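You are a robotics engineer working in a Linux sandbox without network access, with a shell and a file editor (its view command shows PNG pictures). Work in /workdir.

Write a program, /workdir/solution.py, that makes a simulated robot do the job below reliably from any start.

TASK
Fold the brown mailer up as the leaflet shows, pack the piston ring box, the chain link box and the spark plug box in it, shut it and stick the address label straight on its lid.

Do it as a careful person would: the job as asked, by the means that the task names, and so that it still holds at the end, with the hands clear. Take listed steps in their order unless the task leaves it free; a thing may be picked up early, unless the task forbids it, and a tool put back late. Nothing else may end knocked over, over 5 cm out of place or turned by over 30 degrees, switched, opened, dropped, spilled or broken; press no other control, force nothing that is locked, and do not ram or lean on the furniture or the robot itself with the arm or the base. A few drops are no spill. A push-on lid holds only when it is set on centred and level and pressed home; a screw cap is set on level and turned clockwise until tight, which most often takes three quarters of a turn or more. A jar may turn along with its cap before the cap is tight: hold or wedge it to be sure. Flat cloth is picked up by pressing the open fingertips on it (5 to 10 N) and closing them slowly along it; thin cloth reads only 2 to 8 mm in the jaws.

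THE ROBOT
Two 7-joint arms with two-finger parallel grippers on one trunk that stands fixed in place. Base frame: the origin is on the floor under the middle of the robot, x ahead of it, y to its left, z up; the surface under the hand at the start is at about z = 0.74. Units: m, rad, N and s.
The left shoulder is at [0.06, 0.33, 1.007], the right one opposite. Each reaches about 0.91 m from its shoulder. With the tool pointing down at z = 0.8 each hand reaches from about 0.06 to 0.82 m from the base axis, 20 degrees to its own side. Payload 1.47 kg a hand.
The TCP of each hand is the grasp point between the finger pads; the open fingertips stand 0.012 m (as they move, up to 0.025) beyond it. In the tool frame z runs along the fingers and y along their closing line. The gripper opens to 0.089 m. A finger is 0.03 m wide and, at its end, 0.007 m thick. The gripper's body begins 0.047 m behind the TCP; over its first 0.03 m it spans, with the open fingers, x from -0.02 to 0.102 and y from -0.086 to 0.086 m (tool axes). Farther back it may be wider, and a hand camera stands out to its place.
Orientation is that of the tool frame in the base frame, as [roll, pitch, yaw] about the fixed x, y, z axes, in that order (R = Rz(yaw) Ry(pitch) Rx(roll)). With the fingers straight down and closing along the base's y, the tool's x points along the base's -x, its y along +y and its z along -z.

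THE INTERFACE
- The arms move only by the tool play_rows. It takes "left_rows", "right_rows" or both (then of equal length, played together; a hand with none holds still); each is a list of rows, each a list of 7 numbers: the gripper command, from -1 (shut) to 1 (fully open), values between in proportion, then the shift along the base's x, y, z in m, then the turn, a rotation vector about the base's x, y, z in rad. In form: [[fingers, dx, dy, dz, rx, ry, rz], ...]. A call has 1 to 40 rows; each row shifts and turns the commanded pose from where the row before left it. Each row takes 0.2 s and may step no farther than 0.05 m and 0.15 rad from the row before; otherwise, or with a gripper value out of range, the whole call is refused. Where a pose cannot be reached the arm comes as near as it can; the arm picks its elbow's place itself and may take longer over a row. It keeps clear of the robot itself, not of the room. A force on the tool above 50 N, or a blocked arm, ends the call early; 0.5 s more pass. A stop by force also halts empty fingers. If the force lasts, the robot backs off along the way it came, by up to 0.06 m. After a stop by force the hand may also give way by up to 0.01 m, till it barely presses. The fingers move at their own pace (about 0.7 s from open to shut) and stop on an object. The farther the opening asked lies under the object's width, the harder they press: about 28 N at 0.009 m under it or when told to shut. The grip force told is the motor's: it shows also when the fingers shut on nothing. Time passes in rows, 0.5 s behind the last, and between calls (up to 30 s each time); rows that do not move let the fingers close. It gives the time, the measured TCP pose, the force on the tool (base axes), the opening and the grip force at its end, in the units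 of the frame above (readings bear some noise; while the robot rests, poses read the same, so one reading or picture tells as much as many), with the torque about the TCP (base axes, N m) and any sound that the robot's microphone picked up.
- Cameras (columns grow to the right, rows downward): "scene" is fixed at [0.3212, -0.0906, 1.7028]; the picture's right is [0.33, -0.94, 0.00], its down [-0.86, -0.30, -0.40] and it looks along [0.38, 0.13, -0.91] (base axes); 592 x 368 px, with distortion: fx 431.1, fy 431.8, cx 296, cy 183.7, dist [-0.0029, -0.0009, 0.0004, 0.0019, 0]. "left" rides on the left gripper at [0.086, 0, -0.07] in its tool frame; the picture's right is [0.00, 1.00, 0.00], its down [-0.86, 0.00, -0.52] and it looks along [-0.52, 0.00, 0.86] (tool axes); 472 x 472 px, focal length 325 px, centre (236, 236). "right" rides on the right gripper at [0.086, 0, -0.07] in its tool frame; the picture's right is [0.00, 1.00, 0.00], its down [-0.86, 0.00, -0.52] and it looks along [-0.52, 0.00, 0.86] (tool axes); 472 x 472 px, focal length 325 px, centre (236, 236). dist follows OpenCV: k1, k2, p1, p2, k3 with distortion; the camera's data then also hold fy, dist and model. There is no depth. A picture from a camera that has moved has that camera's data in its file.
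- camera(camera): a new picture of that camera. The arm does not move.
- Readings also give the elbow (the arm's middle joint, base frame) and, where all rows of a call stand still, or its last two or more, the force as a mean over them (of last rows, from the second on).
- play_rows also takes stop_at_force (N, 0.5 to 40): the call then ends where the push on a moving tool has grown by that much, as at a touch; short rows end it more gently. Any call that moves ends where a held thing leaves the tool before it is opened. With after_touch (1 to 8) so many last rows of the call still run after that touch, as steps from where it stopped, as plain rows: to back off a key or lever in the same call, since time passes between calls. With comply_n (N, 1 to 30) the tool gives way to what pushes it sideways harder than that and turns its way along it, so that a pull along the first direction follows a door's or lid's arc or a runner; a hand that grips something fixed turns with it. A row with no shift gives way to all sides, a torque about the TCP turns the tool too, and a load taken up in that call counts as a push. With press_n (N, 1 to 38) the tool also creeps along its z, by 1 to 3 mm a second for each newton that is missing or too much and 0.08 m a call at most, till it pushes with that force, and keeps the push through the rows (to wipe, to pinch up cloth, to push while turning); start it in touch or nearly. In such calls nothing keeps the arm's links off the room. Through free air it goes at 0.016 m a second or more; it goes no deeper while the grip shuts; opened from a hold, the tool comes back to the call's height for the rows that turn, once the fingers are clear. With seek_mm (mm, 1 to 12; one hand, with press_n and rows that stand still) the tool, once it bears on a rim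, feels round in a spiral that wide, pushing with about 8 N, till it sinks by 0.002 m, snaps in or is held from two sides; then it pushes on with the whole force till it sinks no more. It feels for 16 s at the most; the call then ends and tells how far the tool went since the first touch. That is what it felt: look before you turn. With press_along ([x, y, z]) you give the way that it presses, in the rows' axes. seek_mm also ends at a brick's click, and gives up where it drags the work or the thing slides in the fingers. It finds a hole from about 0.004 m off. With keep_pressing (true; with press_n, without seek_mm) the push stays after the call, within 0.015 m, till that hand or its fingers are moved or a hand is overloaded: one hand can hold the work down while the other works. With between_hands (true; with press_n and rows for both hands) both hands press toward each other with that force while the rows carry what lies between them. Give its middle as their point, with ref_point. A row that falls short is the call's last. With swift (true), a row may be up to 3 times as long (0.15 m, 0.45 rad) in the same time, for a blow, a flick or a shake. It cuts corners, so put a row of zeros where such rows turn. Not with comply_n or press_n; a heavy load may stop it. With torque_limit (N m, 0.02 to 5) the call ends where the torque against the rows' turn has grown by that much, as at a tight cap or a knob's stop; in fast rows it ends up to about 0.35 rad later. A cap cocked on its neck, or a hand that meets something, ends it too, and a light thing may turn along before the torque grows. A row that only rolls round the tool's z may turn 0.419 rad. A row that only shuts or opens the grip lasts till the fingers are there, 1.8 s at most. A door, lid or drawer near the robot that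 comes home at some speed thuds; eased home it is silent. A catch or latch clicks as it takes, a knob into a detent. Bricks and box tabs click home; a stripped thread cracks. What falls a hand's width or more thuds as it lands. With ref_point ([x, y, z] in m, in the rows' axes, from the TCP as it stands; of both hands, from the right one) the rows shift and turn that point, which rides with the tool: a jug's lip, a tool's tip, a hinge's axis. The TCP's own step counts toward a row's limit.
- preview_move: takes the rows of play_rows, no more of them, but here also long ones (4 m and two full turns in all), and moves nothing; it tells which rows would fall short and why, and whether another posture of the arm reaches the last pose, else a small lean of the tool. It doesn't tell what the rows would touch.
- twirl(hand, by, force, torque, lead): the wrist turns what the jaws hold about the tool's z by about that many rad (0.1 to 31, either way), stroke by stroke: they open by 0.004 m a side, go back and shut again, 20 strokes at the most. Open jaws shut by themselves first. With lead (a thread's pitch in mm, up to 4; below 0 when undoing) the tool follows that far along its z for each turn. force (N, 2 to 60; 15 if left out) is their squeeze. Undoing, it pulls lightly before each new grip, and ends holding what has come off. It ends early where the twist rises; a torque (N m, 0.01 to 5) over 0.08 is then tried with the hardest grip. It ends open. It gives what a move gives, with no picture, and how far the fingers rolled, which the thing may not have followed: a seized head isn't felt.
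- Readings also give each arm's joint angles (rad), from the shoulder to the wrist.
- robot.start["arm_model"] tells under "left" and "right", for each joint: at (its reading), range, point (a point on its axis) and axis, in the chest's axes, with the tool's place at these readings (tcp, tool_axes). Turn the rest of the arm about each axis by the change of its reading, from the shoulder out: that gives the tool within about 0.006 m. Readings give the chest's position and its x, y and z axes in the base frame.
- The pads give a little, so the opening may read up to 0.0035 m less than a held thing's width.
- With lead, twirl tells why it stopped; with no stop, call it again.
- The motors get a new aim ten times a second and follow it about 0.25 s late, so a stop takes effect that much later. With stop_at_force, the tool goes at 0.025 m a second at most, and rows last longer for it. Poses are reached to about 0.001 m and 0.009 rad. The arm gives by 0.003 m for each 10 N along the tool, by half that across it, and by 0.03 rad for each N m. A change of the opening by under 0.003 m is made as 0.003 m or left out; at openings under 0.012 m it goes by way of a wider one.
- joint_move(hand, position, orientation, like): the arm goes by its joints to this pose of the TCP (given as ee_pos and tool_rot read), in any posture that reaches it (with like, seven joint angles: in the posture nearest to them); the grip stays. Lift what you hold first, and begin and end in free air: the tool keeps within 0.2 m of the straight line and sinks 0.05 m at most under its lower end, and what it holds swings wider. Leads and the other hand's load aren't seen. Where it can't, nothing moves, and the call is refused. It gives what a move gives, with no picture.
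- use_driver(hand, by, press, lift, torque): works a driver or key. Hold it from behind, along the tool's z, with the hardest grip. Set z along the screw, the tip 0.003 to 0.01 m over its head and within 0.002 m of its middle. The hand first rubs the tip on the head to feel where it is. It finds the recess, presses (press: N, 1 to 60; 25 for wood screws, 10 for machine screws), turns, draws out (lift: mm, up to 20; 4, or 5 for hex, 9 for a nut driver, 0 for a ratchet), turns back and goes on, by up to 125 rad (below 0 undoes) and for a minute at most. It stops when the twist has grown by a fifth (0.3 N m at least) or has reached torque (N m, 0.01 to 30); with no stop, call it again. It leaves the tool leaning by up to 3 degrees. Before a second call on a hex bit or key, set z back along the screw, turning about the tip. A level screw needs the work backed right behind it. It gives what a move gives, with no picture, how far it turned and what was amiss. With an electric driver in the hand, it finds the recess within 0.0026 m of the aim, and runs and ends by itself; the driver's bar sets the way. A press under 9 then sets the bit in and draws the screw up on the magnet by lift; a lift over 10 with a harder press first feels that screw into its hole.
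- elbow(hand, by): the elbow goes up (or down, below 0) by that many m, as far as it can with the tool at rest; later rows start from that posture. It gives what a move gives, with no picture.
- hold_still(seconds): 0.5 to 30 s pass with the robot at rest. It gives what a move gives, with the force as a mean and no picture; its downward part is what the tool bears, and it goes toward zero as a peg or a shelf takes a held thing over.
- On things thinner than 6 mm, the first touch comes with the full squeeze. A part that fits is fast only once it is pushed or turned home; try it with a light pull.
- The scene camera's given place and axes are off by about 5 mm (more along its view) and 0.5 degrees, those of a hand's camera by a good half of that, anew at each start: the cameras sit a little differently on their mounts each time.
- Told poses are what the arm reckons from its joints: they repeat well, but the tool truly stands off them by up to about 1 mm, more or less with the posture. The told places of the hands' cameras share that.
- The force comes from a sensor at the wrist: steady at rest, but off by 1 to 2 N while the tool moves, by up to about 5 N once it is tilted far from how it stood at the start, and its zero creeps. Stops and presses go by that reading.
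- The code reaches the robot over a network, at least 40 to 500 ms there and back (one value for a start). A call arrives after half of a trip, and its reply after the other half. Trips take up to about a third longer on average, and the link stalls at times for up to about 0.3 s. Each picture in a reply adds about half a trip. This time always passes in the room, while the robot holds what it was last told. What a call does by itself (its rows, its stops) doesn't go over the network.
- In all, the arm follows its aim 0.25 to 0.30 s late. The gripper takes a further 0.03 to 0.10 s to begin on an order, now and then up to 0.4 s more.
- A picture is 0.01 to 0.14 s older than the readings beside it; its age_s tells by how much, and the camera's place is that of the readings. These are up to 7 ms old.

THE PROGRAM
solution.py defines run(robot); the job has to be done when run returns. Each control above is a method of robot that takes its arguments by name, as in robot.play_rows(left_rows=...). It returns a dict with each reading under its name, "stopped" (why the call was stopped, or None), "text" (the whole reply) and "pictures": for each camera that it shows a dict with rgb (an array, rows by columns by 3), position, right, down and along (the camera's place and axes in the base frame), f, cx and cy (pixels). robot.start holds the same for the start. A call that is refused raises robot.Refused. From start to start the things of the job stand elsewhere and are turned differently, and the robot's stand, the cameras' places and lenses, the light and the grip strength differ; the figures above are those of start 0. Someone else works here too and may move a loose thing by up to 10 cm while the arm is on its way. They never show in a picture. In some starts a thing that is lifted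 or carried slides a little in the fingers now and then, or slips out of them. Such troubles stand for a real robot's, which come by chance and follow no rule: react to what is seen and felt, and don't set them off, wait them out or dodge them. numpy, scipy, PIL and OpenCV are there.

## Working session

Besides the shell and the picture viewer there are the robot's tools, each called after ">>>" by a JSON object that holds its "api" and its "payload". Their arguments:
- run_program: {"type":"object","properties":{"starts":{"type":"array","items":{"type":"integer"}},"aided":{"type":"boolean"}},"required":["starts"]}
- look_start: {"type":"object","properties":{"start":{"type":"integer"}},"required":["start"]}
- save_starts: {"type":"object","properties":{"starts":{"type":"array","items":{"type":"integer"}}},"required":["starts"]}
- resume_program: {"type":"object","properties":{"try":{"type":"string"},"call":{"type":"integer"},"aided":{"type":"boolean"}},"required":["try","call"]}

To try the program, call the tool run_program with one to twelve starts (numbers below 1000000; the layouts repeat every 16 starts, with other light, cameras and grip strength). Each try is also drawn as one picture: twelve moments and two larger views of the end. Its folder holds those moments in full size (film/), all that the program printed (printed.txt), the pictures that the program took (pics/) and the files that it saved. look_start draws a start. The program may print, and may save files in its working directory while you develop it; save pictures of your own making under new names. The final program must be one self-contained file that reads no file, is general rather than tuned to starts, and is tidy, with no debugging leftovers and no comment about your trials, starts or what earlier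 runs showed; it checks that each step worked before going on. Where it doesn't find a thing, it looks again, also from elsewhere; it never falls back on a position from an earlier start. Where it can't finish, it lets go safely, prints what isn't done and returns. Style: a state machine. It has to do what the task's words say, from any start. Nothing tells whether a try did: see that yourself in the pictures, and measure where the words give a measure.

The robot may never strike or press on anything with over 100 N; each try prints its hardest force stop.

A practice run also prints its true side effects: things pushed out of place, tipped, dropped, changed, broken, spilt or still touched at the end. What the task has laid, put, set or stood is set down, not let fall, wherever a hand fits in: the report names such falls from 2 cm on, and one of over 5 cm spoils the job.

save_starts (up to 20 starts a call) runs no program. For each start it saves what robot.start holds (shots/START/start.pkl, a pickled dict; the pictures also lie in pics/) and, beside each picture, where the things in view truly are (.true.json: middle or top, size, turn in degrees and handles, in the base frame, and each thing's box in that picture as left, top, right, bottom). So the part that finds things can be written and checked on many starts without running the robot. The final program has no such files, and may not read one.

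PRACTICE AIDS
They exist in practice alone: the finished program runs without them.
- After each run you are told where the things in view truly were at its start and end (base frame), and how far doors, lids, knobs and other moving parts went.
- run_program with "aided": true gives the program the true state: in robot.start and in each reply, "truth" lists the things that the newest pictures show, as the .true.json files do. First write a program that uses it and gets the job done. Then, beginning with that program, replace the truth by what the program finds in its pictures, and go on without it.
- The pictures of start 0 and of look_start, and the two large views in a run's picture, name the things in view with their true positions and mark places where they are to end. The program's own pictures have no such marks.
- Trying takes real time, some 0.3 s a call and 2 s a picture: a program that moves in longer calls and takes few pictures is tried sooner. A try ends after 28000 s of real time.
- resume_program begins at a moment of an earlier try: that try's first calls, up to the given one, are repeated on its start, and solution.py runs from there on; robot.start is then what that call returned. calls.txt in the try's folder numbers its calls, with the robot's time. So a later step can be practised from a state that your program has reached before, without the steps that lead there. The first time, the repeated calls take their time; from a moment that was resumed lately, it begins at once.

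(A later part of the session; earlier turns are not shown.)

```bash
cd /workdir; cat src/i_shut.py src/j_label.py src/k_main.py; cat src/z_dev.py; cat ed.py
```

```text
    # Shutting

    def lid_angle(self):
        """How far the lid leans over the mailer from upright."""
        return self.folds['back'] + self.folds['lid'] - 90

    def hold_front(self, hand):
        arms = self.arms
        arms.go(hand, *mirrored(hand, [140, -60, 170, 25, 0, 0], [70, -59, 110, 40, 0, 0]), gap=44, step=40)
        blocked = arms.go(hand, *mirrored(hand, [36, -59, 56, 40, 0, 0]), step=5, stop_at_force=8)
        blocked = blocked or arms.go(hand, *mirrored(hand, FRONT_GRIP), gaps=[20], step=5, stop_at_force=8)
        require(not blocked and arms.grip(hand, 0) > 1, 'the front wall is not between the jaws')
        require(self.look(-hand) < 8, 'the mailer was moved')

    def free_front(self, hand):
        self.arms.grip(hand, 14)
        self.arms.go(hand, *mirrored(hand, [30, -56, 80, 40, 0, 0], [30, -85, 90, 40, 0, 0], [130, -85, 130, 30, 0, 0]),
                     step=15)

    def shift_mailer(self):
        """Takes the mailer back to its working place by its front wall."""
        hand = LEFT if ('outer', RIGHT) in self.folds and ('lock_side', RIGHT) not in self.done else RIGHT
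        self.hold_front(hand)
        self.arms.work_at(self.goal)
        self.arms.go(hand, *mirrored(hand, FRONT_GRIP), step=6, swing=2, still=2)
        self.free_front(hand)
        self.place = self.goal.copy()
        self.review()
        return self.next_step()

    def hold_lid(self, hand):
        """Takes the tuck flap from above, and stands the lid upright by it."""
        arms, angle = self.arms, self.lid_angle()

        def at(angle, y=0, z=0):
            return mirrored(hand, np.r_[on_lid(angle, 28 if hand == RIGHT else 15, 123.4, 0) + [0, y, z], 0, 0, 0])[0]

        self.expect({'lid': -8})
        arms.go(hand, *mirrored(hand, [130, 20, 250, 0, 0, 0]), at(angle, 0, 70), gap=WIDE_OPEN)
        arms.go(hand, at(angle, angle / 4, -4), step=20)
        arms.go(hand, at(angle / 3, 0, -9), at(0, 0, -4), gaps=[70, 30], step=10)
        arms.go(hand, at(0), gap=0, still=5)
        require(arms.opening(hand) > 1, 'the tuck flap is not between the jaws')

    def fold_wing(self):
        arms, side = self.arms, self.side

        def go(*poses, **options):
            arms.go(side, *mirrored(side, *poses), **options)

        self.hold_front(side)
        self.hold_lid(-side)
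        self.free_front(side)
        self.expect({('wing', side): 95})
        go([190, 20, 150, 35, -5, 0], [180, 85, 130, 35, -5, 0], wing_push(0, -5, 22), gap=0)
        go(*[wing_push(*stop) for stop in ((0, -5), (30, -8), (60, -18), (90, -28), (120, -30), (140, -30), (157, -30))],
           step=7)
        arms.wait(8)
        go(wing_push(120, -30), wing_push(90, -30), wing_push(70, -30, 10), [190, 0, 140, 35, -15, 0], step=10)
        arms.by(-side, 0, 6, 0, gap=60, still=4)
        arms.by(-side, 0, 0, 62, step=20)
        self.review()
        require(self.folds['wing', side] > 85, 'a wing stands out')
        return self.next_step()

    def crease_flap(self):
        """Creases the tuck flap to less than a right angle, so that its spring will hold the lid shut."""
        arms = self.arms
        self.hold_front(LEFT)
        self.hold_lid(RIGHT)
        self.expect({'lid': -22, 'tuck': 53})
        arms.go(RIGHT, *[flap_grip(*stop) for stop in ((-12, 12), (-25, 35), (-35, 60), (-39, 85), (-40, 104))],
                step=10, swing=6.5, still=1)
        require(arms.opening(RIGHT) > 1, 'the tuck flap has slipped out of the jaws')
        self.done.add('flap creased')
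        arms.go(RIGHT, flap_grip(-37, 85), flap_grip(-30, 60), swing=6.5)
        arms.go(RIGHT, flap_grip(-28, 56), gap=40, still=3)
        arms.go(RIGHT, flap_grip(-28, 56, 70), step=20)
        return 'draw_lid'

    def draw_lid(self):
        """Draws the lid down by its flap and steers that in behind the front wall; the left hand backs the mailer."""
        arms, lid, flap = self.arms, self.lid_angle(), self.folds['tuck']

        def way(*stops):
            return [leading(max(angle, lid), bend, lean) for angle, bend, lean in stops if angle > lid - 12]

        if lid < -8 and arms.pose[LEFT][2] > FREE_AIR:
            self.hold_front(LEFT)
        self.expect({'lid': 60, 'tuck': 70})
        lean = np.interp(lid, (-5, 35), (0, -35))
        arms.go(RIGHT, leading(lid, flap, lean, 12) + [0, 0, 35, 0, 0, 0], gap=LEADING_GAP, swing=6.5)
        arms.go(RIGHT, leading(lid, flap, lean, 7), step=10)
        if lid < -8:
            arms.go(RIGHT, *way((-12, 62, 0), (-5, 82, 0)), step=6, still=1)
            self.free_front(LEFT)
        arms.go(LEFT, [-190, -60, 170, 0, 0, 180], [-190, 90, 170, 0, 0, 90], gap=WIDE_OPEN)
        arms.go(RIGHT, *way((10, 84, -12), (22, 84, -24), (35, 84, -35)), step=8, still=1)
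        arms.go(LEFT, [0, 95, 120, 0, 0, 90], [0, 80, 25, 0, 0, 90], [0, 71, 25, 0, 0, 90], step=20)
        arms.track(RIGHT, *way((40, 98, -35), (45, 110, -35), (55, 110, -35), (61, 110, -33), (66, 110, -30)), step=5)
        arms.go(RIGHT, pressing(70, LEADING_GAP, -24), step=4, still=1)
        arms.go(RIGHT, pressing(74, 60, -20), gaps=[60], step=4, still=1)
        arms.go(LEFT, [0, 95, 40, 0, 0, 90], [-190, 95, 120, 0, 0, 90])
        arms.go(RIGHT, pressing(77, 70, -5), pressing(80), gaps=[70, WIDE_OPEN], step=4, still=1)
        return 'press_lid'

    def press_lid(self):
        """Presses the lid home, feels that it gets there, and looks that it stays."""
        arms = self.arms
        if arms.pose[RIGHT][2] > FREE_AIR:
            arms.go(RIGHT, pressing(60) + [0, 0, 40, 0, 0, 0], pressing(60), gap=WIDE_OPEN, step=20)
        self.expect({'lid': 91, 'tuck': 88})
        for lid in (80, 88, 93, 96, 99):
            arms.go(RIGHT, pressing(lid), step=4, still=1)
            if arms.force(RIGHT)[2] > 15:
                break
        arms.wait(15)
        home = arms.measured(RIGHT)[2] < pressing(90)[2]
        arms.by(RIGHT, 0, 0, 30, step=3)
        require(home, 'the lid does not go home')
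        self.review()
        require(self.lid_angle() > SHUT, 'the lid does not stay shut')
        self.done.add('shut')
        self.settle({'lid': 91, 'tuck': 88, ('wing', LEFT): 95, ('wing', RIGHT): 95})
        self.goal[1] = max(self.goal[1], 520)
        return self.next_step()

    # Labelling

    def push_parcel(self):
        """Pushes the shut mailer, with both open fingertips against one wall, toward where the label can be laid on."""
        arms, way = self.arms, to_local(self.place, self.goal[:2])
        axis = int(abs(way[1]) > abs(way[0]) / 2)
        push = np.eye(2)[axis] * np.sign(way[axis])
        hand = LEFT if push[0] > 0 else RIGHT

        def fence(off, z):
            return [*-push * ((92.5, 55.5)[axis] + 15 + off), z, 0, 0, (90 - 90 * hand - 90 * push[1]) % 360]

        arms.go(hand, fence(8, 150), fence(8, 80), gap=(70, WIDE_OPEN)[axis])
        require(not arms.go(hand, fence(8, 10), step=5, stop_at_force=6), 'there is no room beside the mailer')
        arms.go(hand, fence(0, 10), step=4)
        self.place = np.r_[to_world(self.place, push * abs(way)), self.place[2] - np.clip(self.place[2], -12, 12)]
        arms.work_at(self.place)
        arms.go(hand, fence(0, 10), step=6, swing=2, still=1)
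        arms.go(hand, fence(10, 10), fence(10, 80), step=15)
        self.review()
        return self.next_step()

    def take_label(self):
        """Pinches the label's free edge at its right corner, and peels it off by rolling the hand.

        The hand leans over in the arm's own plane before it turns to the label, so that the wrist does not wind up.
        """
        arms, x, lean = self.arms, LABEL_GRIP[0], -66
        for attempt in range(4):
            arms.work_at(self.label)
            arms.go(RIGHT, [x, -50, 200, 0, -10, 0], gap=22, step=40, still=1)
            arms.straighten(RIGHT)
            place = self.see(RIGHT, 'white', block((*LABEL_SIZE, 0), FEEDER_HEIGHT), self.label, 120,
                             ['grey', 'dark', 'table'], FEEDER_HEIGHT)
            if place is None:
                self.find_label()
                continue
            moved, self.label = norm(place[:2] - self.label[:2]), np.r_[place[:2], wrap(place[2], 180)]
            if moved < 15:
                break
        else:
            raise Trouble('the label is not seen on its feeder')
        arms.work_at(self.label)
        grip = np.array([x, -16, FEEDER_HEIGHT + 2.7, 0, lean, 0])
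        spot = to_world(self.label, (x, -10))
        arms.go(RIGHT, moved_pose([0, 0, 170, 0, -60, 0], (*spot, arms.heading(RIGHT, spot) - 90), self.label),
                [x, -60, 140, 0, lean, 0], [x, -48, FEEDER_HEIGHT - 1, 0, lean, 0])
        arms.go(RIGHT, [x, -17, FEEDER_HEIGHT - 1, 0, lean, 0], step=8, still=1)
        arms.go(RIGHT, grip, gaps=[8], step=2)
        arms.grip(RIGHT, 0)

        def peeled(shift, lift, roll):
            return pose_of(grip[:3] + [shift, 0, lift], turned(0, -roll, 0) @ tool_axes(grip), 0)

        arms.go(RIGHT, peeled(0, 2.5, 3), peeled(-1, 10, 12), peeled(-4, 25, 30), step=2, swing=2.9)
        self.done.add('label taken')
        arms.go(RIGHT, peeled(-8, 50, 30), peeled(-8, 80, 20), peeled(-8, 90, 0), step=7)
        return 'lay_label'

    def lay_label(self):
        """Measures the label in the jaws, lays its far edge on the lid and lowers the rest."""
        arms, lean = self.arms, -55
        reach = LABEL_SIZE[1] / 2 - LABEL_GRIP[1]

        def laying(angle, above=0, slip=np.zeros(3)):
            tip = np.r_[LABEL_ON_LID, LID_TOP] + [LABEL_GRIP[0], LABEL_SIZE[1] / 2 - reach * cos(angle),
                                                  reach * sin(angle) + above]
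            axes = tool_axes([0, 0, 0, 0, lean, 0]) @ turned(0, slip[2], 0)
            return pose_of(tip - axes[:, [0, 2]] @ slip[:2], axes, 0)

        self.home(LEFT)
        self.look(LEFT)
        arms.go(RIGHT, laying(90 + lean, 70), laying(90 + lean, 30), step=25)
        hand, views = moved_pose(arms.measured(RIGHT), self.place), []
        for spot in ((-30, 40), (45, 40), (10, -5)):
            arms.go(LEFT, [*spot, 245, 0, 0, 180], gap=0, still=1)
            views.append(self.view(LEFT))
        slip, unsure, met = fit(views, lambda values: held_label(hand, values), np.zeros(5), [8, 8, 8, 5, 5], 'white',
                                ['card', 'table'], (24, 12, 6, 3))
        if met < 0.4 or unsure[:3].max() > 1.5:
            self.done.discard('label taken')
            raise Trouble('the label is not in the jaws')
        arms.go(LEFT, [-100, 10, 200, 0, 0, 180], still=1)
        require(self.look(LEFT) < 6, 'the mailer was moved')
        arms.go(RIGHT, laying(90 + lean, 3, slip), step=10)
        arms.go(RIGHT, *[laying(angle, 0, slip) for angle in (90 + lean, 25, 15, 7)], step=4, still=1)
        self.done.add('label laid')
        arms.go(LEFT, [0, 15, 100, -30, 0, 180], [0, 15, LID_TOP + 12, -30, 0, 180], step=15)
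        arms.go(LEFT, [0, 15, LID_TOP + 3, -30, 0, 180], step=3, still=3)
        arms.go(RIGHT, laying(7, 3, slip), gap=10, still=3)
        arms.by(RIGHT, 0, -30, 0, step=4)
        arms.go(RIGHT, [130, -48, 190, 0, lean, 0])
        arms.go(LEFT, [0, 15, 100, -30, 0, 180], step=10)
        self.home(LEFT)
        arms.swing_to(RIGHT, HOME)
        return 'smooth_label'

    def smooth_label(self):
        """Dabs the label down all over, from its far edge on, and looks how it lies."""
        arms = self.arms
        self.review()
        for y in (24, 0, -24):
            for x in (-30, 0, 30):
                spot = np.add(LABEL_ON_LID, (x, y))
                arms.go(LEFT, [*spot, LID_TOP + 22, 0, 0, 180], [*spot, LID_TOP + 6, 0, 0, 180], gap=0, step=25, still=1)
                arms.by(LEFT, 0, 0, -22, step=2.5, stop_at_force=6)
                arms.go(LEFT, [*spot, LID_TOP + 22, 0, 0, 180], step=8)
        self.expect({'lid': 91})
        self.review()
        arms.go(LEFT, [-10, 0, 170, 0, 0, 180], still=1)
        label = self.see(LEFT, 'white', block((*LABEL_SIZE, 0), LID_TOP), np.r_[to_world(self.place, LABEL_ON_LID), self.place[2]],
                         60, ['card'], LID_TOP)
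        self.home()
        require(label is not None, 'the label is not seen on the lid')
        if abs(wrap(label[2] - self.place[2], 180)) > 5:
            print('The label has come to lie crooked.')
        if self.lid_angle() < SHUT:
            print('The lid has come up again.')
        self.done.add('labelled')
        return None

    # Choosing the step, and getting over troubles

    def next_step(self):
        """The first step that is still to be done, going by the last look."""
        done = self.done
        if self.ground is None:
            return 'survey'
        if 'label laid' in done:
            return 'smooth_label'
        if 'label taken' in done:
            return 'lay_label'
        if 'shut' in done:
            return 'push_parcel' if (abs(self.place - self.goal) > [50, 25, 12]).any() else 'take_label'
        if 'flap creased' in done:
            return 'draw_lid' if self.lid_angle() < 58 else 'press_lid'
        if self.astray():
            return 'shift_mailer' if 'front_wall' in done else 'clear_table'
        for step in ('front_wall', 'back_wall'):
            if step not in done:
                return step
        for self.side in (RIGHT, LEFT):
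            for step in ('ears', 'side_wall', 'lock_side'):
                if (step, self.side) not in done:
                    return step
        if not done >= set(BOXES):
            return 'pack'
        for self.side in (RIGHT, LEFT):
            if self.folds.get(('wing', self.side), 0) < 85:
                return 'fold_wing'
        return 'crease_flap'

    def back_off(self):
        """Takes the hands out of the work the way they went in; what they carry stays in their jaws."""
        arms = self.arms
        carrying = {LEFT: self.still_carried(), RIGHT: 'label taken' in self.done and 'label laid' not in self.done}
        for hand in sorted(SIDES, key=lambda hand: hand == self.holder):
            if not carrying[hand] and arms.gap[hand] < 1 < arms.opening(hand) or hand == RIGHT and 'label laid' in self.done:
                arms.grip(hand, 16)
            pose = arms.measured(hand)
            back = np.r_[pose[:3] - 40 * tool_axes(pose)[:, 2], pose[3:]]
            for stop in (back, lifted(back, 120 if hand == LEFT and self.carried else 230)) if pose[2] < 220 else ():
                with suppress(Trouble):
                    arms.go(hand, stop, step=12)
            if arms.pose[hand][2] > 150:
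                arms.straighten(hand)
        self.holder, arms.pressing = None, set()

    def unload(self):
        arms = self.arms
        if self.still_carried():
            self.park()
        if 'label taken' in self.done and 'label laid' not in self.done:
            arms.work_at(self.label)
            arms.go(RIGHT, *[[*LABEL_GRIP, FEEDER_HEIGHT + above, 0, -66, 0] for above in (90, 6)], step=15)
            arms.grip(RIGHT, 10)
            arms.by(RIGHT, 0, -40, 0, step=5)

    def recover(self):
        """Frees the hands and looks at everything anew."""
        self.back_off()
        if self.ground is None:
            return 'survey'
        if self.still_carried():
            self.arms.work_at(self.place)
            if abs(self.arms.pose[LEFT][0]) < 150 and abs(self.arms.pose[LEFT][1]) < 80:
                self.arms.go(LEFT, [-250, -10, 120, 0, 0, self.arms.pose[LEFT][5]])
            self.park()
        if 'label taken' in self.done and 'label laid' not in self.done:
            return 'lay_label'
        self.loose = set(self.folds) - self.fixed
        self.review()
        if 'folded' in self.done and self.boxes and self.is_inside(self.next_box()):
            return 'reseat'
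        return self.next_step()

    def give_up(self):
        """Puts down what the hands hold, takes them away and tells what is left undone."""
        for step in (self.back_off, self.unload, self.step_aside):
            try:
                step()
            except Trouble as trouble:
                print(f'{step.__name__}: {trouble}')
        steps = {'folded': 'folding the mailer', **{name: f'packing the {name}' for name in BOXES},
                 'shut': 'shutting the mailer', 'labelled': 'sticking the label on'}
        print('Not done:', ', '.join(words for step, words in steps.items() if step not in self.done))

    def run(self, state='survey'):
        visits = Counter()
        while state:
            visits[state] += 1
            if visits[state] > 10:
                return self.give_up()
            try:
                state = getattr(self, state)()
            except Trouble as trouble:
                print(f'{state}: {trouble}')
                state = 'recover'


def run(robot):
    Job(robot).run()

import pickle, base64, sys, zlib, traceback, time
np.set_printoptions(precision=1,suppress=True,linewidth=200)
TR=open('trace.txt','w'); T={}; NC=[0]; LAST={}
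def tplace(t): return np.r_[from_base(t['centre'])[:2],wrap(t['yaw']+90)]
SH={'front wall':'front','back wall':'back','lid':'lid','tuck flap':'tuck'}
for s_,n_ in NAME.items():
    for a_,b_ in(('front ear','front ear'),('back ear','back ear'),('lid wing','wing'),('outer wall','outer'),('wall top','rim'),('inner wall','inner')): SH[n_+' '+a_]=(b_,s_)
def sh(k): return k[:2].upper() if isinstance(k,str) else 'LR'[k[1]>0]+k[0][:2]
def tfolds(): return {SH[k[13:]]:t['now'] for k,t in T.items() if k[13:] in SH and 'now' in t}
def f0(v): return ' '.join(f'{x:.0f}' for x in v)
def f1(v): return ' '.join(f'{x:.1f}' for x in v)
def tr(*a): print(*a,file=TR,flush=True)
class Spy:
    def __init__(s,robot): s.r=robot; s.start=robot.start; s.Refused=robot.Refused; s.note(robot.start)
    def note(s,r):
        for t in r.get('truth') or []: T[t['name']]=t
    def __getattr__(s,k):
        def f(**kw):
            NC[0]+=1; r=getattr(s.r,k)(**kw); s.note(r); return r
        return f
def where():
    fs=[f for f in traceback.extract_stack()[:-2] if f.name not in('call','play','go','by','run','<module>','_run_code','run_path','_run_module_as_main','_run_module_code','look2','push','<listcomp>')]
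    return '/'.join(f'{f.name[:9]}:{f.lineno}' for f in fs[-2:])
_call=Arms.call
def call2(s,c,**kw):
    st=_call(s,c,**kw); H=lambda h:f"{'LR'[h>0]}[{f0(s.measured(h)[:3])}|{f0(s.force(h))}|g{s.opening(h):.1f}{'/%.0f'%s.reading(h,'finger_force') if 1<s.opening(h) and s.reading(h,'finger_force')>2 else ''}]"
    m=tplace(T['brown mailer']) if 'brown mailer' in T else s.frame; d=np.r_[to_local(s.frame,m[:2]),m[2]-s.frame[2],T.get('brown mailer',{}).get('tilt',0)]
    tr(NC[0],f"t{s.reply['t']:.0f}",where(),H(LEFT),H(RIGHT),'M',f0(d),*[f'{sh(k)}={a:.0f}' for k,a in sorted(tfolds().items(),key=lambda e:sh(e[0])) if abs(a-LAST.get(k,0))>1.5 and not LAST.update({k:a})],st[:60],*re.findall(r'heard.*|[^\n]*out of reach[^\n]*',s.reply['text']),c if c=='joint_move' else '',('J '+f1(s.reading(RIGHT,'joint angles'))) if 'label' in where() or c=='joint_move' else '')
    return st
Arms.call=call2
_pin=Arms.pulled_in
def pin2(s,h,p):
    q=_pin(s,h,p)
    if norm(q-np.array(p,float))>1.5: tr('  PULL',h,f0(p),f'by {norm(q-np.array(p,float)):.0f}')
    return q
Arms.pulled_in=pin2
_tick=Job.is_inside
def tick2(s,name):
    colour,size=BOXES[name]; floor=to_world(s.place,grid(np.arange(-78,79,2),np.arange(-48,49,2),size[2]).reshape(-1,3)); vs=[s.view(h) for h in SIDES]
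    tr('  TICK',name,*[f'{c}:'+f1([v.share(floor,c)*4*len(floor)/z[0]/z[1] for v in vs]) for c,z in BOXES.values()]); return _tick(s,name)
Job.is_inside=tick2
_look=Job.look
def look2(s,*h,**kw):
    t0=time.process_time()
    try: return _look(s,*h,**kw)
    finally:
        tf=tfolds(); tr('  LOOK',h,'err',f1(s.place-tplace(T['brown mailer'])) if T else '',*[f"{sh(k)}={a:.0f}/{tf.get(k,np.nan):.0f}" for k,a in s.folds.items() if k not in s.fixed],f'cpu{time.process_time()-t0:.1f}')
Job.look=look2
_und=Job.undisturbed
def und2(s):
    r=_und(s); tr('  UNDIST',r); return r
Job.undisturbed=und2
KEYS=('cameras','place','goal','label','ground','folds','fixed','boxes','loose','clicks_before','done','side','holder','carried')
def dump(j,state):
    d={k:getattr(j,k) for k in KEYS}; d['cameras']={k:vars(c) for k,c in j.cameras.items()}; d['ground']=j.ground and {'edge':j.ground.edge,'distance':np.round(j.ground.distance).astype(np.int16)}
    d['arms']={k:v for k,v in vars(j.arms).items() if k not in('robot','reply')}; d['state']=state; d['n']=NC[0]; d['t']=j.arms.reply['t']; d['p']=j.arms.reply['left_ee_pos']+j.arms.reply['right_ee_pos']; d['T']=T
    open(f'ck_{NC[0]:04d}_{state}.b64','wb').write(base64.b64encode(zlib.compress(pickle.dumps(d))))
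def restore(j,st):
    ds=[pickle.loads(zlib.decompress(base64.b64decode(b))) for b in CK]; d=min(ds,key=lambda d:abs(d['t']-st['t'])+1000*abs(np.array(d['p'])-np.r_[st['left_ee_pos'],st['right_ee_pos']]).sum())
    for k in KEYS: setattr(j,k,d.get(k,getattr(j,k)))
    for k,v in d['cameras'].items(): j.cameras[k]=Camera(); vars(j.cameras[k]).update(v)
    j.ground=Ground.__new__(Ground); vars(j.ground).update(d['ground']); vars(j.arms).update(d['arms']); NC[0]=d['n']; T.update({**d['T'],**T}); return d['state']
_see=Job.see
def see2(s,hand,kind,*a):
    p=_see(s,hand,kind,*a); n={'white':'address label',**{c:n for n,(c,_) in BOXES.items()}}[kind]
    tr('  SEE',n,'None' if p is None else f1(p),'err',f1(np.r_[(p-tplace(T[n]))[:2],wrap(p[2]-tplace(T[n])[2],90)]) if p is not None and n in T else '')
    return p
Job.see=see2
_fit=fit
def fit(views,build,guess,spread,kind,*a):
    r=_fit(views,build,guess,spread,kind,*a)
    if kind=='white': tr('  FIT',f1(r[0]),'unsure',f1(r[1]),f'met {r[2]:.2f}')
    return r
def drop_at(xs):
    _sd=Job.set_down; xs=list(xs)
    def sd(j,pose):
        s=j.arms
        if xs and traceback.extract_stack()[-2].name=='pack':
            x=xs.pop(0)
            if x is not None: s.go(LEFT,[*x[:2],pose[2]+38,0,0,-90+x[2]],still=1); s.grip(LEFT,s.gap[LEFT]+17); s.grip(LEFT,s.gap[LEFT]-17)
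        return _sd(j,pose)
    Job.set_down=sd
def abort_at(fn,nth):
    _c=Arms.call; n=[0]
    def call(s,c,**k):
        r=_c(s,c,**k)
        if any(f.name==fn for f in traceback.extract_stack()):
            n[0]+=1
            if n[0]==nth: [s.sync(h) for h in SIDES]; raise Trouble('dev abort')
        return r
    Arms.call=call
def which(d): return min(d.items(),key=lambda e:abs(e[0]-T['brown mailer']['centre'][0]))[1]
def run(robot):
    global JOB
    robot=Spy(robot); JOB=j=Job(robot); state=restore(j,robot.start) if robot.start['t']>1 else 'survey'; log=[]
    if OVERRIDE: exec(OVERRIDE,globals(),{'j':j}); state=getattr(j,'forced',state)
    visits=Counter(); troubles=0
    while state and state not in STOP and visits[state]<10 and troubles<=MAXTR:
        visits[state]+=1; tr('STATE',state,NC[0],j.side)
        try: new=getattr(j,state)()
        except Trouble as e: log.append(f'{state}@{NC[0]}:{str(e)[:60]}'); tr('TROUBLE',e); new='recover'; troubles+=1
        if state in('survey','clear_table') and j.ground: tr('goal',j.goal,'edge',j.ground.edge,f1(j.arms.table.values()),*[f0(p) for p in j.boxes.values()])
        state=new; dump(j,state)
    tr('END',state,NC[0])
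    print(*log[-6:],'END',state,NC[0],sep='; ')
def edit(f,*pairs):
    f='/workdir/src/'+f; s=open(f).read()
    for a,b in zip(pairs[::2],pairs[1::2]):
        if isinstance(a,tuple):
            i=s.index(a[0]); j=s.index(a[1],i) if a[1] else len(s); s=s[:i]+b+s[j:]
        else:
            assert s.count(a)==1,(f,s.count(a),a)
            s=s.replace(a,b)
    open(f,'w').write(s)
```

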